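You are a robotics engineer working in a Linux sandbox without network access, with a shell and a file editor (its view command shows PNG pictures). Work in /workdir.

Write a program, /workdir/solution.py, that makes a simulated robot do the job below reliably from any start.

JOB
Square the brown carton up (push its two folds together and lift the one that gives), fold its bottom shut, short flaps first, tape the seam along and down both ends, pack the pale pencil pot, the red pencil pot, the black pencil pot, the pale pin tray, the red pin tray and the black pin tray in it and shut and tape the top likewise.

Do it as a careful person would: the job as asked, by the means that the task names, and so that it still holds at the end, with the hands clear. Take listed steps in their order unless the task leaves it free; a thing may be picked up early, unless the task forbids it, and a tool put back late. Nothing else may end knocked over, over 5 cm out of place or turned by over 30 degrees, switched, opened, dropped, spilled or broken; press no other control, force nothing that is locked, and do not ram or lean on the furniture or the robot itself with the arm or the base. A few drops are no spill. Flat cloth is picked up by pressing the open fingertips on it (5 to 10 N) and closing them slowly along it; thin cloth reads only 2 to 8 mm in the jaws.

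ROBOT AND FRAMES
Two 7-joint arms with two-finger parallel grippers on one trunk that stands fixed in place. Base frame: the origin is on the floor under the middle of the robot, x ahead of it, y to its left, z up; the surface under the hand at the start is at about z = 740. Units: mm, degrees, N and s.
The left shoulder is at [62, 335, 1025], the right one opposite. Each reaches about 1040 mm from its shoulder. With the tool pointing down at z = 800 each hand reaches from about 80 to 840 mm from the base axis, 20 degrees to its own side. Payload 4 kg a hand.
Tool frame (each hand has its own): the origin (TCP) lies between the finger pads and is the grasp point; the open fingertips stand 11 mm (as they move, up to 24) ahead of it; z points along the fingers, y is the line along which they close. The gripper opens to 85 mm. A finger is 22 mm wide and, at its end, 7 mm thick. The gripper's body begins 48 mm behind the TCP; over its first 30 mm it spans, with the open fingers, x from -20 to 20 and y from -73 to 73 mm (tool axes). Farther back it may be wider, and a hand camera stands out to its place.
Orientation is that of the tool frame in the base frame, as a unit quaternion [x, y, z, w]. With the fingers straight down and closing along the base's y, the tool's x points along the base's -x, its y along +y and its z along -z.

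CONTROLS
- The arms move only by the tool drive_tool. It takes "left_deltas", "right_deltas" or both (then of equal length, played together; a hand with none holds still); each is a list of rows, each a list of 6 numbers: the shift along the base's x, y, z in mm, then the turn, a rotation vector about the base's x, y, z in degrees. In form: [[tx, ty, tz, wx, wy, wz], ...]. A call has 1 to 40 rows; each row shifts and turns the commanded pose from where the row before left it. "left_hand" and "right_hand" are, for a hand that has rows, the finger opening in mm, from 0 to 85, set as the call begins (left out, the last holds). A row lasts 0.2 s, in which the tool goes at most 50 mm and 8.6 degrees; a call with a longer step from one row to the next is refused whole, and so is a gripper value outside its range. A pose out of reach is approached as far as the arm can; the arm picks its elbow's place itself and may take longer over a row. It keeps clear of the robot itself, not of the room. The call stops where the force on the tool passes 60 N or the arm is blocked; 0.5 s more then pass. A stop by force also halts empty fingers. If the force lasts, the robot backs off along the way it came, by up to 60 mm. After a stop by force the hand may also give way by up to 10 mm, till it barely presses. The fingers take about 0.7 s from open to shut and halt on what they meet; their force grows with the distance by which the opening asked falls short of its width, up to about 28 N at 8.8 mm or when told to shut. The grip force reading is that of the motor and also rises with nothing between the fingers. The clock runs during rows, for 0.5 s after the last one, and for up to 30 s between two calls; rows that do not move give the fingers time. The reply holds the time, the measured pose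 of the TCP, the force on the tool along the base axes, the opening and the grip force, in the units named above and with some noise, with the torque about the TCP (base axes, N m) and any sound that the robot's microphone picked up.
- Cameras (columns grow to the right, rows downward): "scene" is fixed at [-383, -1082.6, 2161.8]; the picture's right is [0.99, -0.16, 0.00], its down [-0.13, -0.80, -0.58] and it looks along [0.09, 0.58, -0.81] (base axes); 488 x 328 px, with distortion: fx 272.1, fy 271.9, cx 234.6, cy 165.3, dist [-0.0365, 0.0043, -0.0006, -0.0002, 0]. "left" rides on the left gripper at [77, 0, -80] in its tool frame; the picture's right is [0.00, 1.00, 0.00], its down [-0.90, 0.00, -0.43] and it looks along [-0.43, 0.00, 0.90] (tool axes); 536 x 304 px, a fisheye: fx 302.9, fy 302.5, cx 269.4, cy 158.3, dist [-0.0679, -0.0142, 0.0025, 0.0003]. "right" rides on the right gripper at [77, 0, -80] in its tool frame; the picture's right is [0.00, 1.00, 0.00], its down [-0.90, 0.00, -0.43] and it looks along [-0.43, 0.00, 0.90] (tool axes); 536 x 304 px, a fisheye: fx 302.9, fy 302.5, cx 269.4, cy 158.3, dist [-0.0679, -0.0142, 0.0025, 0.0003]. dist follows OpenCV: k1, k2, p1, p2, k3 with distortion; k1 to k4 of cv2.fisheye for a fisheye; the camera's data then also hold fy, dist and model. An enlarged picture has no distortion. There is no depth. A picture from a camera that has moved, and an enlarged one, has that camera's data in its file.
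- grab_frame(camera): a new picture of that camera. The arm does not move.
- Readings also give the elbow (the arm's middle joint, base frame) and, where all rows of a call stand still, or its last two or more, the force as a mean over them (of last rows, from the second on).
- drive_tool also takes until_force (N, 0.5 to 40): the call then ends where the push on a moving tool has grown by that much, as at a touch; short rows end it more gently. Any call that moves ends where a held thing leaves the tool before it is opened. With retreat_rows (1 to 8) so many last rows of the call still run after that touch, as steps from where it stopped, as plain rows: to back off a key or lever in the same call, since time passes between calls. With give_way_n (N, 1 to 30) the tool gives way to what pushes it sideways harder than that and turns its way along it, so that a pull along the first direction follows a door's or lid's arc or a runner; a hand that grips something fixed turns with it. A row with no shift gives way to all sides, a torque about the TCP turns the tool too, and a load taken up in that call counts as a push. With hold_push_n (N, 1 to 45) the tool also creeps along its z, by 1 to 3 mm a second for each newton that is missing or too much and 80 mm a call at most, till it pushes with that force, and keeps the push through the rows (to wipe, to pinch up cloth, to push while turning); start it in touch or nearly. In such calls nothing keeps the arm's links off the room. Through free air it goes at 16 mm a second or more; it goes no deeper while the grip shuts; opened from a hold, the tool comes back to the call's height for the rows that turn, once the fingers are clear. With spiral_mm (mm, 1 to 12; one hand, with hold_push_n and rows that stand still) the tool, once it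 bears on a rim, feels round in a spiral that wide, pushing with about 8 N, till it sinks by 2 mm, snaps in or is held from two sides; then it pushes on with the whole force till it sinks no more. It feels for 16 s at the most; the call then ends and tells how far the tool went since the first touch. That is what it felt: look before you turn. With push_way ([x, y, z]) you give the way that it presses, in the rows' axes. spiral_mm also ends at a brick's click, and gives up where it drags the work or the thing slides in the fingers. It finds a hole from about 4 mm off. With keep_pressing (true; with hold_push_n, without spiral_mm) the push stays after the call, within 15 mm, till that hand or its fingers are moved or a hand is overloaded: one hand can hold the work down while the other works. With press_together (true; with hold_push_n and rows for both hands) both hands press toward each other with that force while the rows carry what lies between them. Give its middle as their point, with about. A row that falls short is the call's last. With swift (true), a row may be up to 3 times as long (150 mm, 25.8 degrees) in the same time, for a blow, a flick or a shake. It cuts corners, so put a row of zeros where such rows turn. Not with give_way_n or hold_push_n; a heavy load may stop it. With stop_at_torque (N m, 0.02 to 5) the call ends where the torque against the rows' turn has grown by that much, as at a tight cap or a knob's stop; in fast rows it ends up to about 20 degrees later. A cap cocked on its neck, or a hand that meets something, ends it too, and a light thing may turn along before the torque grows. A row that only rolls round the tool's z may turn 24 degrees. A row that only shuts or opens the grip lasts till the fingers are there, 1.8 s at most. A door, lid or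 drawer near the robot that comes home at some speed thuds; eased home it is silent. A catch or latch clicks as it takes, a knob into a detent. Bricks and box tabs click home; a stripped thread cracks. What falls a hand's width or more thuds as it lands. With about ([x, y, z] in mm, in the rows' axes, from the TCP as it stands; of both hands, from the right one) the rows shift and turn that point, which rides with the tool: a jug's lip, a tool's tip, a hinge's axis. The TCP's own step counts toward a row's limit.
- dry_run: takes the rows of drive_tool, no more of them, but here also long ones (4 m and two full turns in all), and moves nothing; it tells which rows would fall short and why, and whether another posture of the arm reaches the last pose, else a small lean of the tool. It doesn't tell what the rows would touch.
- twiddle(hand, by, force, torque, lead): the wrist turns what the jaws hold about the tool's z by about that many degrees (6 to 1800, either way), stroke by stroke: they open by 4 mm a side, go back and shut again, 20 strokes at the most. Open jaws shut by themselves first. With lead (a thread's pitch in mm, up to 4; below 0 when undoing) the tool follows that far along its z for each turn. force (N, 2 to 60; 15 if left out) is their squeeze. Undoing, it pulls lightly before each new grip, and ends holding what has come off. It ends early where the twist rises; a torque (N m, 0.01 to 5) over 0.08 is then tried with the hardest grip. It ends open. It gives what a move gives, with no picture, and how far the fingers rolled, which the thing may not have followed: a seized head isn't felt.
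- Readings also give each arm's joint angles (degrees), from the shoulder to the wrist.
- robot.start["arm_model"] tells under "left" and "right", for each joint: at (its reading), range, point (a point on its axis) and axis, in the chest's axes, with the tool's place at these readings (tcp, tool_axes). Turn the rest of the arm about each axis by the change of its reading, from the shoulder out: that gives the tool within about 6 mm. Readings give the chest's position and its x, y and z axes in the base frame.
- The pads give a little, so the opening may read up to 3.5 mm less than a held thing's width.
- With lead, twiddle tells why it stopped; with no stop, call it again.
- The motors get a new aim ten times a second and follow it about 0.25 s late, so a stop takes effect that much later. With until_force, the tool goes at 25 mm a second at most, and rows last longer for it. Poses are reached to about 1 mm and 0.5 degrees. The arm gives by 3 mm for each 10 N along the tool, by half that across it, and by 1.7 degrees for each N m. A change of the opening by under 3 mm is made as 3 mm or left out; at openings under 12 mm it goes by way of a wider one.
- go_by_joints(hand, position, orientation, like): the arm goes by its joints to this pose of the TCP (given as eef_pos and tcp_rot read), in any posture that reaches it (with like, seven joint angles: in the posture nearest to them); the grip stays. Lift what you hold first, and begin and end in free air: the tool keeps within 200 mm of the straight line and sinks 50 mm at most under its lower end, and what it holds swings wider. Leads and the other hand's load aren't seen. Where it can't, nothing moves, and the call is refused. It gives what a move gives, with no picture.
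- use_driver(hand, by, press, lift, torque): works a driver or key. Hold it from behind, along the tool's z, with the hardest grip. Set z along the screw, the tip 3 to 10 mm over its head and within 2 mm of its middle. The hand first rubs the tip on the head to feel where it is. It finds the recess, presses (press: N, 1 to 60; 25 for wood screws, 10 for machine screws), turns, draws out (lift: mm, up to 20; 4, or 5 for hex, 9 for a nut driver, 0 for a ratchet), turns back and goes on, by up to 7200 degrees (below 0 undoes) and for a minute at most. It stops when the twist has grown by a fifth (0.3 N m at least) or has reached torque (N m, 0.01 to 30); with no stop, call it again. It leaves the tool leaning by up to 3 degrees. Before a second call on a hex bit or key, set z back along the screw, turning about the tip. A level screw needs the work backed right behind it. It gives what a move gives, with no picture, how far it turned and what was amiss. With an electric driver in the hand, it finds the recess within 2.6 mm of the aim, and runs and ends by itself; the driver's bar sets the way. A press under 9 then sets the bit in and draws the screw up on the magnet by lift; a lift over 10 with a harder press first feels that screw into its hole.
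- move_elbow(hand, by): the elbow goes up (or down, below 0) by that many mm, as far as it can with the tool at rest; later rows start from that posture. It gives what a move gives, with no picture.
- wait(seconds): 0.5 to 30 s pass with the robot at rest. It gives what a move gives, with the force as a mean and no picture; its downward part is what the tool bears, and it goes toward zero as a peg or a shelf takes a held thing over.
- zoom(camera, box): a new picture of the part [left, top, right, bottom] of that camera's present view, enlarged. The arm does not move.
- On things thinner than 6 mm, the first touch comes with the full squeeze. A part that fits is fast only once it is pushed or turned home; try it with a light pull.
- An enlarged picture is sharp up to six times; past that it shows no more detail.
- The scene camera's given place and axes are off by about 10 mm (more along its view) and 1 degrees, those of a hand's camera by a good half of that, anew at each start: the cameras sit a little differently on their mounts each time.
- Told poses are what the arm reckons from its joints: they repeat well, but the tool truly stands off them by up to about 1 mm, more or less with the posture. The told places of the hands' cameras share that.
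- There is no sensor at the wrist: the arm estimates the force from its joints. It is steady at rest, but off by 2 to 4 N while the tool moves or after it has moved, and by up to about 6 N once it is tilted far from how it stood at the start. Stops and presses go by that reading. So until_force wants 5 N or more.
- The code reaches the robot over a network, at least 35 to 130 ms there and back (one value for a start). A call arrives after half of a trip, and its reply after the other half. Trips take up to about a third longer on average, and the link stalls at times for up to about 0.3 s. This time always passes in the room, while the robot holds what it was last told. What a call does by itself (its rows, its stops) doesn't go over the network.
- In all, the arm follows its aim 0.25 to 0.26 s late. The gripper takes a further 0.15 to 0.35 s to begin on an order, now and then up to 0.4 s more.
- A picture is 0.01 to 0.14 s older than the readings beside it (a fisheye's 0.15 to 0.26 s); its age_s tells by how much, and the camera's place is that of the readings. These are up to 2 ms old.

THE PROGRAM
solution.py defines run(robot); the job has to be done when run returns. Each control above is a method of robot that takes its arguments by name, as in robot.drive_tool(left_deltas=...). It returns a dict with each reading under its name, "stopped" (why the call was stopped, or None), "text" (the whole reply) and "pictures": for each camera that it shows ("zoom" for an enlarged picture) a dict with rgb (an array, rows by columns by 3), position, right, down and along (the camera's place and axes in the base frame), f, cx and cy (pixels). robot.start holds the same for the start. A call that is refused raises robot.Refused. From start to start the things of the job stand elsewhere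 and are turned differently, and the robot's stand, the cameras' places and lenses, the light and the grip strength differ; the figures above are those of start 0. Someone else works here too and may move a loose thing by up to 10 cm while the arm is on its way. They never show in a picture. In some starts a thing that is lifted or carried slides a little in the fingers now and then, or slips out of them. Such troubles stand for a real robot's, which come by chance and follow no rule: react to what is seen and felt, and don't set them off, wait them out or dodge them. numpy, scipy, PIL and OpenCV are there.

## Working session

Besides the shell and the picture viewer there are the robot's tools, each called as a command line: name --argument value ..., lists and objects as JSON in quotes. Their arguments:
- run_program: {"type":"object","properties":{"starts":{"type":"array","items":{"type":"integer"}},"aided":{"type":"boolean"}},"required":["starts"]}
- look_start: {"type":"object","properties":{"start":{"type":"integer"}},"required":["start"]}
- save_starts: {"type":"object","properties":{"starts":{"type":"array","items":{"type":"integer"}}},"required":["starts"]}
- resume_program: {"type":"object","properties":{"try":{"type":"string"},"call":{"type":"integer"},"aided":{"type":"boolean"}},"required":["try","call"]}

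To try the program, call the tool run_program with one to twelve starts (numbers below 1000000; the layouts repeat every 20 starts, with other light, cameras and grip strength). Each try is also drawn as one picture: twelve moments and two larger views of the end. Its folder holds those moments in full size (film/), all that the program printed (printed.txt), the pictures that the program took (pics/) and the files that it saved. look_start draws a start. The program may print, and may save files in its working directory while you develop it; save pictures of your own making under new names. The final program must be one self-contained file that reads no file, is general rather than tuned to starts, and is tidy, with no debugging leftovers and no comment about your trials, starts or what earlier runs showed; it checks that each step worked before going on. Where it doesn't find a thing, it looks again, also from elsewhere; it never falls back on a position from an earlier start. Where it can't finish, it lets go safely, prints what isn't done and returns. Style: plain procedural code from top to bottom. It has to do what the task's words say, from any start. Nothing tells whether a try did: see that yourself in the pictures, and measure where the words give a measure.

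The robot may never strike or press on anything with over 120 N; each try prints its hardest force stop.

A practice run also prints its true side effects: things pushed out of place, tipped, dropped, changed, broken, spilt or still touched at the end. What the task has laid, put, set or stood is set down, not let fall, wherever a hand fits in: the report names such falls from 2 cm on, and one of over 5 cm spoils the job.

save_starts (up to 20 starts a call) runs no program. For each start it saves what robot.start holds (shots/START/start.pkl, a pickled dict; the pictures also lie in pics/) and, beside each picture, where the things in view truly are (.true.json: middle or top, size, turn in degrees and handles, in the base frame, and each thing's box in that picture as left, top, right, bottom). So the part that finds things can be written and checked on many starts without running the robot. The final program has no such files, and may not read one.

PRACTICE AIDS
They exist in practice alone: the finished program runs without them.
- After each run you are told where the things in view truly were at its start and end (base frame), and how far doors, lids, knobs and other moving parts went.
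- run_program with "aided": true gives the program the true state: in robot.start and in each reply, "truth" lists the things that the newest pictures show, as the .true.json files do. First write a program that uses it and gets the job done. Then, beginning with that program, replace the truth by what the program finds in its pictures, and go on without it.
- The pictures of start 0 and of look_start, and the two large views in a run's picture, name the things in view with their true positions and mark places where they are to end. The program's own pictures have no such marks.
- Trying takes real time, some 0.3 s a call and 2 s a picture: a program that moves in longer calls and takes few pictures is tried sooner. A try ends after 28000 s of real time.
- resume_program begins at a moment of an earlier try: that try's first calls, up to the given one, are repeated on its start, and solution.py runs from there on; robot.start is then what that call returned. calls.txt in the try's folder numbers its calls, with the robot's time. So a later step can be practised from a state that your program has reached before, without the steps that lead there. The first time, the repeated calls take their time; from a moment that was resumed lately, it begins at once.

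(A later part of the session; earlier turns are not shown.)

run_program --starts '[0,1,2,3,4,5,6,7,8,9]' --aided true

```text
start 0: the program ran to its end; ended at 17 s after 10 calls; force stops 0; side effects: none; picture: runs/016_start0/film.png
truly, at the start (base frame, mm): brown carton middle [473.0, -307.0, 742.0], turned -105.0 degrees; pale pencil pot middle [357.0, 175.0, 775.0], turned 55.0 degrees; brown carton inside top [432.0, -296.0, 823.0], turned -105.0 degrees; red pencil pot middle [357.0, 45.0, 775.0], turned -108.0 degrees; black pencil pot middle [603.0, 117.0, 775.0], turned -4.0 degrees; pale pin tray middle [345.0, -67.0, 757.0], turned -99.0 degrees; red pin tray middle [484.0, -78.0, 757.0], turned -170.0 degrees; black pin tray middle [511.0, 44.0, 757.0], turned -16.0 degrees; brown carton left wall middle [481.0, -278.0, 748.0], turned to 2.0 degrees (shut 90.0, open 0.0); brown carton left bottom flap middle [399.0, -256.0, 748.0], turned to 0.0 degrees (shut 90.0, open 0.0); brown carton front bottom flap middle [387.0, -284.0, 742.0], turned to 0.0 degrees (shut 90.0, open 0.0); brown carton back wall middle [431.0, -462.0, 751.0], turned to 178.0 degrees (shut 90.0, open 0.0); brown carton back bottom flap middle [345.0, -438.0, 751.0], turned to 0.0 degrees (shut 90.0, open 0.0); brown carton left top flap middle [563.0, -301.0, 748.0], turned to 0.0 degrees (shut 90.0, open 0.0); brown carton front top flap middle [558.0, -331.0, 742.0], turned to 0.0 degrees (shut 90.0, open 0.0); brown carton back top flap middle [516.0, -485.0, 751.0], turned to 0.0 degrees (shut 90.0, open 0.0)
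truly, at the end (base frame, mm): pale pencil pot middle [357.0, 175.0, 775.0], turned 55.0 degrees; brown carton inside top [432.0, -296.0, 823.0], turned -105.0 degrees; red pencil pot middle [357.0, 45.0, 775.0], turned -108.0 degrees; black pencil pot middle [603.0, 117.0, 775.0], turned -4.0 degrees; pale pin tray middle [345.0, -67.0, 757.0], turned -99.0 degrees; red pin tray middle [484.0, -78.0, 757.0], turned -170.0 degrees; black pin tray middle [511.0, 44.0, 757.0], turned -16.0 degrees
truly, parts that move: brown carton left wall turns from 90 (shut) to 0 (open) degrees: 2 at the start, 2 to 2 on the way, 2 at the end; brown carton left bottom flap turns from 90 (shut) to 0 (open) degrees: 0 at the start, 0 to 0 on the way, 0 at the end; brown carton front bottom flap turns from 90 (shut) to 0 (open) degrees: 0 at the start, 0 to 0 on the way, 0 at the end; brown carton back wall turns from 90 (shut) to 0 (open) degrees: 178 at the start, 178 to 178 on the way, 178 at the end; brown carton back bottom flap turns from 90 (shut) to 0 (open) degrees: 0 at the start, 0 to 0 on the way, 0 at the end; brown carton left top flap turns from 90 (shut) to 0 (open) degrees: 0 at the start, 0 to 0 on the way, 0 at the end; brown carton front top flap turns from 90 (shut) to 0 (open) degrees: 0 at the start, 0 to 0 on the way, 0 at the end; brown carton back top flap turns from 90 (shut) to 0 (open) degrees: 0 at the start, 0 to 0 on the way, 0 at the end

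start 1: the program ran to its end; ended at 16 s after 10 calls; force stops 0; side effects: none; picture: runs/016_start1/film.png
truly, at the start (base frame, mm): brown carton middle [588.0, -225.0, 742.0], turned -105.0 degrees; pale pencil pot middle [438.0, 32.0, 775.0], turned 101.0 degrees; brown carton inside top [547.0, -214.0, 823.0], turned -105.0 degrees; red pencil pot middle [495.0, 208.0, 775.0], turned -172.0 degrees; black pencil pot middle [534.0, 116.0, 775.0], turned -140.0 degrees; pale pin tray middle [388.0, -104.0, 757.0], turned -43.0 degrees; red pin tray middle [405.0, 199.0, 757.0], turned -129.0 degrees; black pin tray middle [572.0, 11.0, 757.0], turned -171.0 degrees; brown carton front bottom flap middle [502.0, -202.0, 742.0], turned to 0.0 degrees (shut 90.0, open 0.0); brown carton left bottom flap middle [513.0, -174.0, 748.0], turned to 0.0 degrees (shut 90.0, open 0.0); brown carton back bottom flap middle [461.0, -356.0, 751.0], turned to 0.0 degrees (shut 90.0, open 0.0); brown carton left wall middle [595.0, -195.0, 748.0], turned to 2.0 degrees (shut 90.0, open 0.0); brown carton back wall middle [547.0, -379.0, 751.0], turned to 178.0 degrees (shut 90.0, open 0.0); brown carton left top flap middle [678.0, -217.0, 748.0], turned to 0.0 degrees (shut 90.0, open 0.0); brown carton front top flap middle [674.0, -247.0, 742.0], turned to 0.0 degrees (shut 90.0, open 0.0); brown carton back top flap middle [633.0, -402.0, 751.0], turned to 0.0 degrees (shut 90.0, open 0.0)
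truly, at the end (base frame, mm): pale pencil pot middle [438.0, 32.0, 775.0], turned 101.0 degrees; brown carton inside top [547.0, -214.0, 823.0], turned -105.0 degrees; red pencil pot middle [495.0, 208.0, 775.0], turned -172.0 degrees; black pencil pot middle [534.0, 116.0, 775.0], turned -140.0 degrees; pale pin tray middle [388.0, -104.0, 757.0], turned -43.0 degrees; red pin tray middle [405.0, 199.0, 757.0], turned -129.0 degrees; black pin tray middle [572.0, 11.0, 757.0], turned -171.0 degrees
truly, parts that move: brown carton front bottom flap turns from 90 (shut) to 0 (open) degrees: 0 at the start, 0 to 0 on the way, 0 at the end; brown carton left bottom flap turns from 90 (shut) to 0 (open) degrees: 0 at the start, 0 to 0 on the way, 0 at the end; brown carton back bottom flap turns from 90 (shut) to 0 (open) degrees: 0 at the start, 0 to 0 on the way, 0 at the end; brown carton left wall turns from 90 (shut) to 0 (open) degrees: 2 at the start, 2 to 2 on the way, 2 at the end; brown carton back wall turns from 90 (shut) to 0 (open) degrees: 178 at the start, 178 to 178 on the way, 178 at the end; brown carton left top flap turns from 90 (shut) to 0 (open) degrees: 0 at the start, 0 to 0 on the way, 0 at the end; brown carton front top flap turns from 90 (shut) to 0 (open) degrees: 0 at the start, 0 to 0 on the way, 0 at the end; brown carton back top flap turns from 90 (shut) to 0 (open) degrees: 0 at the start, 0 to 0 on the way, 0 at the end

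start 2: the program ran to its end; ended at 16 s after 10 calls; force stops 0; side effects: none; picture: runs/016_start2/film.png
truly, at the start (base frame, mm): brown carton middle [504.0, -306.0, 742.0], turned -107.0 degrees; pale pencil pot middle [535.0, -93.0, 775.0], turned 177.0 degrees; brown carton inside top [464.0, -294.0, 823.0], turned -107.0 degrees; red pencil pot middle [612.0, -90.0, 775.0], turned -3.0 degrees; black pencil pot middle [374.0, 14.0, 775.0], turned -6.0 degrees; pale pin tray middle [432.0, -80.0, 757.0], turned -145.0 degrees; red pin tray middle [495.0, 113.0, 757.0], turned 23.0 degrees; black pin tray middle [646.0, 167.0, 757.0], turned 43.0 degrees; brown carton left bottom flap middle [432.0, -253.0, 748.0], turned to 0.0 degrees (shut 90.0, open 0.0); brown carton left wall middle [513.0, -277.0, 748.0], turned to 2.0 degrees (shut 90.0, open 0.0); brown carton front bottom flap middle [419.0, -280.0, 742.0], turned to 0.0 degrees (shut 90.0, open 0.0); brown carton left top flap middle [594.0, -301.0, 748.0], turned to 0.0 degrees (shut 90.0, open 0.0); brown carton front top flap middle [590.0, -331.0, 742.0], turned to 0.0 degrees (shut 90.0, open 0.0); brown carton back bottom flap middle [374.0, -434.0, 751.0], turned to 0.0 degrees (shut 90.0, open 0.0); brown carton back wall middle [459.0, -459.0, 751.0], turned to 178.0 degrees (shut 90.0, open 0.0); brown carton back top flap middle [544.0, -484.0, 751.0], turned to 0.0 degrees (shut 90.0, open 0.0)
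truly, at the end (base frame, mm): brown carton middle [504.0, -306.0, 742.0], turned -107.0 degrees; pale pencil pot middle [535.0, -93.0, 775.0], turned 177.0 degrees; brown carton inside top [464.0, -294.0, 823.0], turned -107.0 degrees; red pencil pot middle [612.0, -90.0, 775.0], turned -3.0 degrees; black pencil pot middle [374.0, 14.0, 775.0], turned -6.0 degrees; pale pin tray middle [432.0, -80.0, 757.0], turned -145.0 degrees; red pin tray middle [495.0, 113.0, 757.0], turned 23.0 degrees; black pin tray middle [646.0, 167.0, 757.0], turned 43.0 degrees
truly, parts that move: brown carton left bottom flap turns from 90 (shut) to 0 (open) degrees: 0 at the start, 0 to 0 on the way, 0 at the end; brown carton left wall turns from 90 (shut) to 0 (open) degrees: 2 at the start, 2 to 2 on the way, 2 at the end; brown carton front bottom flap turns from 90 (shut) to 0 (open) degrees: 0 at the start, 0 to 0 on the way, 0 at the end; brown carton left top flap turns from 90 (shut) to 0 (open) degrees: 0 at the start, 0 to 0 on the way, 0 at the end; brown carton front top flap turns from 90 (shut) to 0 (open) degrees: 0 at the start, 0 to 0 on the way, 0 at the end; brown carton back bottom flap turns from 90 (shut) to 0 (open) degrees: 0 at the start, 0 to 0 on the way, 0 at the end; brown carton back wall turns from 90 (shut) to 0 (open) degrees: 178 at the start, 178 to 178 on the way, 178 at the end; brown carton back top flap turns from 90 (shut) to 0 (open) degrees: 0 at the start, 0 to 0 on the way, 0 at the end

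start 3: the program ran to its end; ended at 17 s after 10 calls; force stops 0; side effects: none; picture: runs/016_start3/film.png
truly, at the start (base frame, mm): brown carton middle [373.0, -155.0, 742.0], turned -90.0 degrees; pale pencil pot middle [572.0, 179.0, 775.0], turned -32.0 degrees; brown carton inside top [331.0, -155.0, 823.0], turned -90.0 degrees; red pencil pot middle [383.0, 103.0, 775.0], turned -168.0 degrees; black pencil pot middle [235.0, 185.0, 775.0], turned 3.0 degrees; pale pin tray middle [545.0, -47.0, 757.0], turned -80.0 degrees; red pin tray middle [345.0, 256.0, 757.0], turned 152.0 degrees; black pin tray middle [581.0, 64.0, 757.0], turned 144.0 degrees; leaflet middle [707.0, -235.0, 873.0], turned -90.0 degrees; brown carton front top flap middle [462.0, -155.0, 742.0], turned to 0.0 degrees (shut 90.0, open 0.0); brown carton left top flap middle [458.0, -125.0, 748.0], turned to 0.0 degrees (shut 90.0, open 0.0); brown carton back top flap middle [462.0, -315.0, 751.0], turned to 0.0 degrees (shut 90.0, open 0.0); brown carton left wall middle [373.0, -125.0, 748.0], turned to 2.0 degrees (shut 90.0, open 0.0); brown carton back wall middle [373.0, -315.0, 751.0], turned to 178.0 degrees (shut 90.0, open 0.0); brown carton left bottom flap middle [288.0, -125.0, 748.0], turned to 0.0 degrees (shut 90.0, open 0.0); brown carton front bottom flap middle [284.0, -155.0, 742.0], turned to 0.0 degrees (shut 90.0, open 0.0)
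truly, at the end (base frame, mm): pale pencil pot middle [572.0, 179.0, 775.0], turned -32.0 degrees; brown carton inside top [331.0, -155.0, 823.0], turned -90.0 degrees; red pencil pot middle [383.0, 103.0, 775.0], turned -168.0 degrees; black pencil pot middle [235.0, 185.0, 775.0], turned 3.0 degrees; pale pin tray middle [545.0, -47.0, 757.0], turned -80.0 degrees; red pin tray middle [345.0, 256.0, 757.0], turned 152.0 degrees; black pin tray middle [581.0, 64.0, 757.0], turned 144.0 degrees
truly, parts that move: brown carton front top flap turns from 90 (shut) to 0 (open) degrees: 0 at the start, 0 to 0 on the way, 0 at the end; brown carton left top flap turns from 90 (shut) to 0 (open) degrees: 0 at the start, 0 to 0 on the way, 0 at the end; brown carton back top flap turns from 90 (shut) to 0 (open) degrees: 0 at the start, 0 to 0 on the way, 0 at the end; brown carton left wall turns from 90 (shut) to 0 (open) degrees: 2 at the start, 2 to 2 on the way, 2 at the end; brown carton back wall turns from 90 (shut) to 0 (open) degrees: 178 at the start, 178 to 178 on the way, 178 at the end; brown carton left bottom flap turns from 90 (shut) to 0 (open) degrees: 0 at the start, 0 to 0 on the way, 0 at the end; brown carton front bottom flap turns from 90 (shut) to 0 (open) degrees: 0 at the start, 0 to 0 on the way, 0 at the end; brown carton back bottom flap turns from 90 (shut) to 0 (open) degrees: 0 at the start, 0 to 0 on the way, 0 at the end

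start 4: the program ran to its end; ended at 16 s after 10 calls; force stops 0; side effects: none; picture: runs/016_start4/film.png
truly, at the start (base frame, mm): brown carton middle [381.0, -76.0, 742.0], turned -74.0 degrees; pale pencil pot middle [309.0, 294.0, 775.0], turned -42.0 degrees; brown carton inside top [341.0, -88.0, 823.0], turned -74.0 degrees; red pencil pot middle [541.0, 389.0, 775.0], turned 91.0 degrees; black pencil pot middle [590.0, 230.0, 775.0], turned 129.0 degrees; pale pin tray middle [363.0, 117.0, 757.0], turned -155.0 degrees; red pin tray middle [448.0, 236.0, 757.0], turned 152.0 degrees; black pin tray middle [553.0, 86.0, 757.0], turned -90.0 degrees; leaflet middle [732.0, -130.0, 873.0], turned -83.0 degrees; brown carton back top flap middle [511.0, -205.0, 751.0], turned to 0.0 degrees (shut 90.0, open 0.0); brown carton front top flap middle [466.0, -51.0, 742.0], turned to 0.0 degrees (shut 90.0, open 0.0); brown carton left top flap middle [454.0, -23.0, 748.0], turned to 0.0 degrees (shut 90.0, open 0.0); brown carton back wall middle [426.0, -230.0, 751.0], turned to 178.0 degrees (shut 90.0, open 0.0); brown carton left wall middle [373.0, -47.0, 748.0], turned to 2.0 degrees (shut 90.0, open 0.0); brown carton back bottom flap middle [341.0, -254.0, 751.0], turned to 0.0 degrees (shut 90.0, open 0.0); brown carton front bottom flap middle [296.0, -101.0, 742.0], turned to 0.0 degrees (shut 90.0, open 0.0)
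truly, at the end (base frame, mm): pale pencil pot middle [309.0, 294.0, 775.0], turned -42.0 degrees; brown carton inside top [341.0, -88.0, 823.0], turned -74.0 degrees; red pencil pot middle [541.0, 389.0, 775.0], turned 91.0 degrees; black pencil pot middle [590.0, 230.0, 775.0], turned 129.0 degrees; pale pin tray middle [363.0, 117.0, 757.0], turned -155.0 degrees; red pin tray middle [448.0, 236.0, 757.0], turned 152.0 degrees; black pin tray middle [553.0, 86.0, 757.0], turned -90.0 degrees
truly, parts that move: brown carton back top flap turns from 90 (shut) to 0 (open) degrees: 0 at the start, 0 to 0 on the way, 0 at the end; brown carton front top flap turns from 90 (shut) to 0 (open) degrees: 0 at the start, 0 to 0 on the way, 0 at the end; brown carton left top flap turns from 90 (shut) to 0 (open) degrees: 0 at the start, 0 to 0 on the way, 0 at the end; brown carton back wall turns from 90 (shut) to 0 (open) degrees: 178 at the start, 178 to 178 on the way, 178 at the end; brown carton left wall turns from 90 (shut) to 0 (open) degrees: 2 at the start, 2 to 2 on the way, 2 at the end; brown carton back bottom flap turns from 90 (shut) to 0 (open) degrees: 0 at the start, 0 to 0 on the way, 0 at the end; brown carton front bottom flap turns from 90 (shut) to 0 (open) degrees: 0 at the start, 0 to 0 on the way, 0 at the end; brown carton left bottom flap turns from 90 (shut) to 0 (open) degrees: 0 at the start, 0 to 0 on the way, 0 at the end

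start 5: the program ran to its end; ended at 17 s after 10 calls; force stops 0; side effects: none; picture: runs/016_start5/film.png
truly, at the start (base frame, mm): brown carton middle [373.0, -55.0, 742.0], turned -90.0 degrees; pale pencil pot middle [498.0, 364.0, 775.0], turned 46.0 degrees; brown carton inside top [331.0, -55.0, 823.0], turned -90.0 degrees; red pencil pot middle [409.0, 317.0, 775.0], turned 32.0 degrees; black pencil pot middle [312.0, 293.0, 775.0], turned 23.0 degrees; pale pin tray middle [268.0, 160.0, 757.0], turned -118.0 degrees; red pin tray middle [415.0, 140.0, 757.0], turned -15.0 degrees; black pin tray middle [583.0, 216.0, 757.0], turned 24.0 degrees; brown carton left wall middle [373.0, -25.0, 748.0], turned to 2.0 degrees (shut 90.0, open 0.0); brown carton left bottom flap middle [288.0, -25.0, 748.0], turned to 0.0 degrees (shut 90.0, open 0.0); brown carton left top flap middle [458.0, -25.0, 748.0], turned to 0.0 degrees (shut 90.0, open 0.0); brown carton front bottom flap middle [284.0, -55.0, 742.0], turned to 0.0 degrees (shut 90.0, open 0.0); brown carton front top flap middle [462.0, -55.0, 742.0], turned to 0.0 degrees (shut 90.0, open 0.0); brown carton back wall middle [373.0, -215.0, 751.0], turned to 178.0 degrees (shut 90.0, open 0.0); brown carton back bottom flap middle [284.0, -215.0, 751.0], turned to 0.0 degrees (shut 90.0, open 0.0); brown carton back top flap middle [462.0, -215.0, 751.0], turned to 0.0 degrees (shut 90.0, open 0.0)
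truly, at the end (base frame, mm): pale pencil pot middle [498.0, 364.0, 775.0], turned 46.0 degrees; brown carton inside top [331.0, -55.0, 823.0], turned -90.0 degrees; red pencil pot middle [409.0, 317.0, 775.0], turned 32.0 degrees; black pencil pot middle [312.0, 293.0, 775.0], turned 23.0 degrees; pale pin tray middle [268.0, 160.0, 757.0], turned -118.0 degrees; red pin tray middle [415.0, 140.0, 757.0], turned -15.0 degrees; black pin tray middle [583.0, 216.0, 757.0], turned 24.0 degrees
truly, parts that move: brown carton left wall turns from 90 (shut) to 0 (open) degrees: 2 at the start, 2 to 2 on the way, 2 at the end; brown carton left bottom flap turns from 90 (shut) to 0 (open) degrees: 0 at the start, 0 to 0 on the way, 0 at the end; brown carton left top flap turns from 90 (shut) to 0 (open) degrees: 0 at the start, 0 to 0 on the way, 0 at the end; brown carton front bottom flap turns from 90 (shut) to 0 (open) degrees: 0 at the start, 0 to 0 on the way, 0 at the end; brown carton front top flap turns from 90 (shut) to 0 (open) degrees: 0 at the start, 0 to 0 on the way, 0 at the end; brown carton back wall turns from 90 (shut) to 0 (open) degrees: 178 at the start, 178 to 178 on the way, 178 at the end; brown carton back bottom flap turns from 90 (shut) to 0 (open) degrees: 0 at the start, 0 to 0 on the way, 0 at the end; brown carton back top flap turns from 90 (shut) to 0 (open) degrees: 0 at the start, 0 to 0 on the way, 0 at the end

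start 6: the program ran to its end; ended at 22 s after 10 calls; force stops 0; side effects: none; picture: runs/016_start6/film.png
truly, at the start (base frame, mm): brown carton middle [554.0, -135.0, 742.0], turned -114.0 degrees; pale pencil pot middle [470.0, 316.0, 775.0], turned 123.0 degrees; brown carton inside top [516.0, -118.0, 823.0], turned -114.0 degrees; red pencil pot middle [593.0, 303.0, 775.0], turned 141.0 degrees; black pencil pot middle [425.0, 182.0, 775.0], turned 172.0 degrees; pale pin tray middle [428.0, 88.0, 757.0], turned 42.0 degrees; red pin tray middle [537.0, 163.0, 757.0], turned 21.0 degrees; black pin tray middle [748.0, 122.0, 757.0], turned 135.0 degrees; brown carton left wall middle [567.0, -108.0, 748.0], turned to 2.0 degrees (shut 90.0, open 0.0); brown carton left bottom flap middle [489.0, -73.0, 748.0], turned to 0.0 degrees (shut 90.0, open 0.0); brown carton front bottom flap middle [473.0, -98.0, 742.0], turned to 0.0 degrees (shut 90.0, open 0.0); brown carton left top flap middle [644.0, -143.0, 748.0], turned to 0.0 degrees (shut 90.0, open 0.0); brown carton front top flap middle [635.0, -172.0, 742.0], turned to 0.0 degrees (shut 90.0, open 0.0); brown carton back wall middle [488.0, -281.0, 751.0], turned to 178.0 degrees (shut 90.0, open 0.0); brown carton back bottom flap middle [407.0, -244.0, 751.0], turned to 0.0 degrees (shut 90.0, open 0.0); brown carton back top flap middle [569.0, -317.0, 751.0], turned to 0.0 degrees (shut 90.0, open 0.0)
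truly, at the end (base frame, mm): pale pencil pot middle [470.0, 316.0, 775.0], turned 123.0 degrees; brown carton inside top [516.0, -118.0, 823.0], turned -114.0 degrees; red pencil pot middle [593.0, 303.0, 775.0], turned 141.0 degrees; black pencil pot middle [425.0, 182.0, 775.0], turned 172.0 degrees; pale pin tray middle [428.0, 88.0, 757.0], turned 42.0 degrees; red pin tray middle [537.0, 163.0, 757.0], turned 21.0 degrees; black pin tray middle [748.0, 122.0, 757.0], turned 135.0 degrees
truly, parts that move: brown carton left wall turns from 90 (shut) to 0 (open) degrees: 2 at the start, 2 to 2 on the way, 2 at the end; brown carton left bottom flap turns from 90 (shut) to 0 (open) degrees: 0 at the start, 0 to 0 on the way, 0 at the end; brown carton front bottom flap turns from 90 (shut) to 0 (open) degrees: 0 at the start, 0 to 0 on the way, 0 at the end; brown carton left top flap turns from 90 (shut) to 0 (open) degrees: 0 at the start, 0 to 0 on the way, 0 at the end; brown carton front top flap turns from 90 (shut) to 0 (open) degrees: 0 at the start, 0 to 0 on the way, 0 at the end; brown carton back wall turns from 90 (shut) to 0 (open) degrees: 178 at the start, 178 to 178 on the way, 178 at the end; brown carton back bottom flap turns from 90 (shut) to 0 (open) degrees: 0 at the start, 0 to 0 on the way, 0 at the end; brown carton back top flap turns from 90 (shut) to 0 (open) degrees: 0 at the start, 0 to 0 on the way, 0 at the end

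start 7: the program ran to its end; ended at 23 s after 10 calls; force stops 0; side effects: none; picture: runs/016_start7/film.png
truly, at the start (base frame, mm): brown carton middle [349.0, -135.0, 742.0], turned -73.0 degrees; pale pencil pot middle [384.0, 294.0, 775.0], turned -53.0 degrees; brown carton inside top [308.0, -147.0, 823.0], turned -73.0 degrees; red pencil pot middle [576.0, 346.0, 775.0], turned -66.0 degrees; black pencil pot middle [497.0, 120.0, 775.0], turned 90.0 degrees; pale pin tray middle [399.0, 75.0, 757.0], turned -81.0 degrees; red pin tray middle [339.0, 194.0, 757.0], turned -88.0 degrees; black pin tray middle [618.0, 173.0, 757.0], turned 113.0 degrees; brown carton left top flap middle [421.0, -81.0, 748.0], turned to 0.0 degrees (shut 90.0, open 0.0); brown carton front top flap middle [434.0, -109.0, 742.0], turned to 0.0 degrees (shut 90.0, open 0.0); brown carton left wall middle [340.0, -106.0, 748.0], turned to 2.0 degrees (shut 90.0, open 0.0); paper label middle [546.0, 720.0, 816.0], turned -90.0 degrees; brown carton back top flap middle [480.0, -262.0, 751.0], turned to 0.0 degrees (shut 90.0, open 0.0); brown carton left bottom flap middle [259.0, -130.0, 748.0], turned to 0.0 degrees (shut 90.0, open 0.0); brown carton back wall middle [395.0, -288.0, 751.0], turned to 178.0 degrees (shut 90.0, open 0.0); brown carton front bottom flap middle [264.0, -160.0, 742.0], turned to 0.0 degrees (shut 90.0, open 0.0)
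truly, at the end (base frame, mm): pale pencil pot middle [384.0, 294.0, 775.0], turned -53.0 degrees; brown carton inside top [308.0, -147.0, 823.0], turned -73.0 degrees; red pencil pot middle [576.0, 346.0, 775.0], turned -66.0 degrees; black pencil pot middle [497.0, 120.0, 775.0], turned 90.0 degrees; pale pin tray middle [399.0, 75.0, 757.0], turned -81.0 degrees; red pin tray middle [339.0, 194.0, 757.0], turned -88.0 degrees; black pin tray middle [618.0, 173.0, 757.0], turned 113.0 degrees
truly, parts that move: brown carton left top flap turns from 90 (shut) to 0 (open) degrees: 0 at the start, 0 to 0 on the way, 0 at the end; brown carton front top flap turns from 90 (shut) to 0 (open) degrees: 0 at the start, 0 to 0 on the way, 0 at the end; brown carton left wall turns from 90 (shut) to 0 (open) degrees: 2 at the start, 2 to 2 on the way, 2 at the end; brown carton back top flap turns from 90 (shut) to 0 (open) degrees: 0 at the start, 0 to 0 on the way, 0 at the end; brown carton left bottom flap turns from 90 (shut) to 0 (open) degrees: 0 at the start, 0 to 0 on the way, 0 at the end; brown carton back wall turns from 90 (shut) to 0 (open) degrees: 178 at the start, 178 to 178 on the way, 178 at the end; brown carton front bottom flap turns from 90 (shut) to 0 (open) degrees: 0 at the start, 0 to 0 on the way, 0 at the end; brown carton back bottom flap turns from 90 (shut) to 0 (open) degrees: 0 at the start, 0 to 0 on the way, 0 at the end

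start 8: the program ran to its end; ended at 16 s after 10 calls; force stops 0; side effects: none; picture: runs/016_start8/film.png
truly, at the start (base frame, mm): brown carton middle [346.0, -215.0, 742.0], turned -74.0 degrees; pale pencil pot middle [528.0, 208.0, 775.0], turned 137.0 degrees; brown carton inside top [306.0, -227.0, 823.0], turned -74.0 degrees; red pencil pot middle [618.0, -43.0, 775.0], turned 40.0 degrees; black pencil pot middle [351.0, 46.0, 775.0], turned 90.0 degrees; pale pin tray middle [291.0, 139.0, 757.0], turned 102.0 degrees; red pin tray middle [473.0, 45.0, 757.0], turned -133.0 degrees; black pin tray middle [640.0, 100.0, 757.0], turned -176.0 degrees; leaflet middle [689.0, -332.0, 873.0], turned -90.0 degrees; brown carton back top flap middle [476.0, -344.0, 751.0], turned to 0.0 degrees (shut 90.0, open 0.0); brown carton front top flap middle [431.0, -190.0, 742.0], turned to 0.0 degrees (shut 90.0, open 0.0); brown carton left top flap middle [419.0, -162.0, 748.0], turned to 0.0 degrees (shut 90.0, open 0.0); brown carton back wall middle [390.0, -369.0, 751.0], turned to 178.0 degrees (shut 90.0, open 0.0); brown carton left wall middle [338.0, -186.0, 748.0], turned to 2.0 degrees (shut 90.0, open 0.0); brown carton left bottom flap middle [256.0, -210.0, 748.0], turned to 0.0 degrees (shut 90.0, open 0.0); brown carton back bottom flap middle [305.0, -393.0, 751.0], turned to 0.0 degrees (shut 90.0, open 0.0)
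truly, at the end (base frame, mm): pale pencil pot middle [528.0, 208.0, 775.0], turned 137.0 degrees; brown carton inside top [306.0, -227.0, 823.0], turned -74.0 degrees; red pencil pot middle [618.0, -43.0, 775.0], turned 40.0 degrees; black pencil pot middle [351.0, 46.0, 775.0], turned 90.0 degrees; pale pin tray middle [291.0, 139.0, 757.0], turned 102.0 degrees; red pin tray middle [473.0, 45.0, 757.0], turned -133.0 degrees; black pin tray middle [640.0, 100.0, 757.0], turned -176.0 degrees
truly, parts that move: brown carton back top flap turns from 90 (shut) to 0 (open) degrees: 0 at the start, 0 to 0 on the way, 0 at the end; brown carton front top flap turns from 90 (shut) to 0 (open) degrees: 0 at the start, 0 to 0 on the way, 0 at the end; brown carton left top flap turns from 90 (shut) to 0 (open) degrees: 0 at the start, 0 to 0 on the way, 0 at the end; brown carton back wall turns from 90 (shut) to 0 (open) degrees: 178 at the start, 178 to 178 on the way, 178 at the end; brown carton left wall turns from 90 (shut) to 0 (open) degrees: 2 at the start, 2 to 2 on the way, 2 at the end; brown carton left bottom flap turns from 90 (shut) to 0 (open) degrees: 0 at the start, 0 to 0 on the way, 0 at the end; brown carton back bottom flap turns from 90 (shut) to 0 (open) degrees: 0 at the start, 0 to 0 on the way, 0 at the end; brown carton front bottom flap turns from 90 (shut) to 0 (open) degrees: 0 at the start, 0 to 0 on the way, 0 at the end

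start 9: the program ran to its end; ended at 22 s after 10 calls; force stops 0; side effects: none; picture: runs/016_start9/film.png
truly, at the start (base frame, mm): brown carton middle [408.0, -76.0, 742.0], turned -70.0 degrees; pale pencil pot middle [529.0, 251.0, 775.0], turned -121.0 degrees; brown carton inside top [368.0, -91.0, 823.0], turned -70.0 degrees; red pencil pot middle [541.0, 158.0, 775.0], turned -42.0 degrees; black pencil pot middle [695.0, 231.0, 775.0], turned -80.0 degrees; pale pin tray middle [349.0, 112.0, 757.0], turned 173.0 degrees; red pin tray middle [361.0, 202.0, 757.0], turned -169.0 degrees; black pin tray middle [451.0, 362.0, 757.0], turned 76.0 degrees; brown carton back wall middle [462.0, -227.0, 751.0], turned to 178.0 degrees (shut 90.0, open 0.0); brown carton left wall middle [398.0, -48.0, 748.0], turned to 2.0 degrees (shut 90.0, open 0.0); brown carton left top flap middle [478.0, -19.0, 748.0], turned to 0.0 degrees (shut 90.0, open 0.0); brown carton back top flap middle [545.0, -197.0, 751.0], turned to 0.0 degrees (shut 90.0, open 0.0); brown carton front top flap middle [491.0, -46.0, 742.0], turned to 0.0 degrees (shut 90.0, open 0.0); brown carton left bottom flap middle [318.0, -77.0, 748.0], turned to 0.0 degrees (shut 90.0, open 0.0); brown carton back bottom flap middle [378.0, -257.0, 751.0], turned to 0.0 degrees (shut 90.0, open 0.0); brown carton front bottom flap middle [324.0, -106.0, 742.0], turned to 0.0 degrees (shut 90.0, open 0.0)
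truly, at the end (base frame, mm): pale pencil pot middle [529.0, 251.0, 775.0], turned -121.0 degrees; brown carton inside top [368.0, -91.0, 823.0], turned -70.0 degrees; red pencil pot middle [541.0, 158.0, 775.0], turned -42.0 degrees; black pencil pot middle [695.0, 231.0, 775.0], turned -80.0 degrees; pale pin tray middle [349.0, 112.0, 757.0], turned 173.0 degrees; red pin tray middle [361.0, 202.0, 757.0], turned -169.0 degrees; black pin tray middle [451.0, 362.0, 757.0], turned 76.0 degrees
truly, parts that move: brown carton back wall turns from 90 (shut) to 0 (open) degrees: 178 at the start, 178 to 178 on the way, 178 at the end; brown carton left wall turns from 90 (shut) to 0 (open) degrees: 2 at the start, 2 to 2 on the way, 2 at the end; brown carton left top flap turns from 90 (shut) to 0 (open) degrees: 0 at the start, 0 to 0 on the way, 0 at the end; brown carton back top flap turns from 90 (shut) to 0 (open) degrees: 0 at the start, 0 to 0 on the way, 0 at the end; brown carton front top flap turns from 90 (shut) to 0 (open) degrees: 0 at the start, 0 to 0 on the way, 0 at the end; brown carton left bottom flap turns from 90 (shut) to 0 (open) degrees: 0 at the start, 0 to 0 on the way, 0 at the end; brown carton back bottom flap turns from 90 (shut) to 0 (open) degrees: 0 at the start, 0 to 0 on the way, 0 at the end; brown carton front bottom flap turns from 90 (shut) to 0 (open) degrees: 0 at the start, 0 to 0 on the way, 0 at the end
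```

```bash
cd /workdir; ls; ls w; ls runs | tail -30; cat w/lib1.py
```

```text
pics
runs
shots
solution.py
start0
w
e1.py
e2.py
e3.py
e4.py
gun.py
kin.py
lib0.py
lib1.py
m.png
m2.png
mm.py
mont.py
t1.py
vis.py
002_start3
003_start3
004_start3
005_start3
006_start3
007_start3
008_start3
009_start3
010_start3
011_start3
012_start3
013_start3
014_start3
015_start3
016_start0
016_start1
016_start2
016_start3
016_start4
016_start5
016_start6
016_start7
016_start8
016_start9
import numpy as np, cv2, pickle, json
from scipy.spatial.transform import Rotation as Rot
np.set_printoptions(precision=1, suppress=True, linewidth=200)
HANDS = ('left','right')
class S: pass
def init(robot):
    S.robot = robot; S.last = robot.start; S.n = 0
    S.cmd = {h: pose(h) for h in HANDS}
def unit(v):
    v = np.array(v, float); return v/np.linalg.norm(v)
def frame(z, y):
    z = unit(z); y = np.array(y, float); y = unit(y - z*(y@z)); return np.column_stack([np.cross(y, z), y, z])
def frame_zx(z, x):
    z = unit(z); x = np.array(x, float); x = unit(x - z*(x@z)); return np.column_stack([x, np.cross(z, x), z])
def rv(axis, deg): return Rot.from_rotvec(unit(axis)*np.radians(deg)).as_matrix()
def sind(a): return np.sin(np.radians(a))
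def cosd(a): return np.cos(np.radians(a))
UP = np.array([0,0,1.]); DOWN = frame([0,0,-1],[0,1,0])
def pose(h): return np.array(S.last[h+'_eef_pos'], float), Rot.from_quat(S.last[h+'_tcp_rot']).as_matrix()
def force(h): return np.array(S.last[h+'_force'], float)
def show(tag='', hands=HANDS):
    r = S.last
    print(tag, 't', r['time'], 'stopped', r['stopped'])
    for h in hands:
        print('   ', h[0], r[h+'_eef_pos'], 'err', pose(h)[0]-S.cmd[h][0], '%.1f'%np.degrees(Rot.from_matrix(pose(h)[1]@S.cmd[h][1].T).magnitude()), 'F', r[h+'_force'], 'gap', r[h+'_finger_gap'], r[h+'_grasp_force'], [int(a) for a in r[h+'_joint angles']])
def rows_for(ways, step=45., ang=8.):
    """ways: hand -> list of poses (equal lengths). Returns rows."""
    cur = dict(S.cmd); rows = {h: [] for h in ways}
    for i in range(len(next(iter(ways.values())))):
        d = {}
        for h in ways:
            p, R = ways[h][i]
            d[h] = np.r_[np.array(p,float)-cur[h][0], Rot.from_matrix(R@cur[h][1].T).as_rotvec(degrees=True)]
            cur[h] = (np.array(p,float), R)
        n = int(max(1, max(max(np.ceil(np.linalg.norm(x[:3])/step), np.ceil(np.linalg.norm(x[3:])/ang)) for x in d.values())))
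        for h in ways: rows[h] += [[float(v) for v in d[h]/n]]*n
    return rows, cur
def go(left=None, right=None, lg=None, rg=None, step=45., ang=8., hold=0, **kw):
    ways = {h: (w if isinstance(w, list) else [w]) for h, w in (('left',left),('right',right)) if w is not None}
    for h, g in (('left',lg),('right',rg)):
        if g is not None and h not in ways: ways[h] = [S.cmd[h]]*(len(next(iter(ways.values()))) if ways else 1)
    rows, cur = rows_for(ways, step, ang)
    for h in rows: rows[h] += [[0.]*6]*hold
    n = len(next(iter(rows.values())))
    for i in range(0, n, 40):
        a = {h+'_deltas': rows[h][i:i+40] for h in rows}
        if lg is not None: a['left_hand'] = lg
        if rg is not None: a['right_hand'] = rg
        S.last = S.robot.drive_tool(**a, **kw)
        if S.last['stopped']: break
    for h in ways:
        S.cmd[h] = pose(h) if (S.last['stopped'] or kw) else cur[h]
    return S.last
def sync():
    S.cmd = {h: pose(h) for h in HANDS}
def wait(s): S.last = S.robot.wait(seconds=s); return S.last
def save(p, name, r=None):
    pickle.dump((p, r and {k:v for k,v in r.items() if k!='pictures'}), open(name+'.pkl','wb')); cv2.imwrite(name+'.png', p['rgb'][:,:,::-1])
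def grab(cam, name=None):
    r = S.robot.grab_frame(camera=cam); p = r['pictures'][cam]; S.pic = r
    if name: save(p, name, r)
    return p
def zoom(cam, box, name=None):
    r = S.robot.zoom(camera=cam, box=box); p = r['pictures']['zoom']; S.pic = r
    if name: save(p, name, r)
    return p
CAM_P = np.array([77.,0,-80]); CAM_R = np.array([[0,1,0],[-0.9027,0,-0.4302],[-0.4302,0,0.9027]]).T
def cam_pose(eye, target, up=(0,0,1)):
    al = unit(np.array(target,float)-eye); up = np.array(up,float)
    dn = unit(up - al*(up@al))
    C = np.column_stack([np.cross(dn, al), dn, al]); R = C@CAM_R.T
    return np.array(eye,float) - R@CAM_P, R
def zoom_at(cam, X, half, name=None):
    if cam == 'scene':
        if not hasattr(S,'scene'): S.scene = S.robot.start['pictures'].get('scene') or grab('scene')
        p = S.scene; d = np.array(X,float)-p['position']; x,y,z = d@p['right'], d@p['down'], d@p['along']
        u, v = p['cx']+p['f']*x/z, p['cy']+p['f']*y/z; H, W = 328, 488; f = p['f']
    else:
        P, R = pose(cam); d = (R@CAM_R).T@(np.array(X,float)-P-R@CAM_P); x,y,z = d
        rr = np.hypot(x,y); th = np.arctan2(rr,z); td = th*(1-0.068*th**2-0.014*th**4); f = 302.9
        u, v = 269+f*td*x/rr, 158+f*td*y/rr; H, W = 304, 536
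    h = half*f/np.linalg.norm(d)
    return zoom(cam, [int(max(0,u-h)),int(max(0,v-h)),int(min(W,u+h)),int(min(H,v+h))], name)
def truth(r=None):
    r = r or S.last
    return {t['name'].replace('brown carton ','').replace('brown carton','carton'): t for t in r.get('truth', [])}
def state(tag='', r=None):
    t = truth(r)
    s = ' '.join(f"{n.replace(' flap','').replace('bottom','B').replace('top','T').replace(' wall','W').replace(' ','')}={v['now']:.1f}" for n, v in sorted(t.items()) if 'now' in v)
    for n in ('carton','red tape gun'):
        if n in t: s += f" | {n} {t[n]['centre']} y{t[n]['yaw']} t{t[n]['tilt']}"
    print(tag, s)
def snap(tag, X, half=260):
    S.n += 1; zoom_at('scene', X, half, f's{S.n:02d}_{tag}'); state(tag, S.pic)
```

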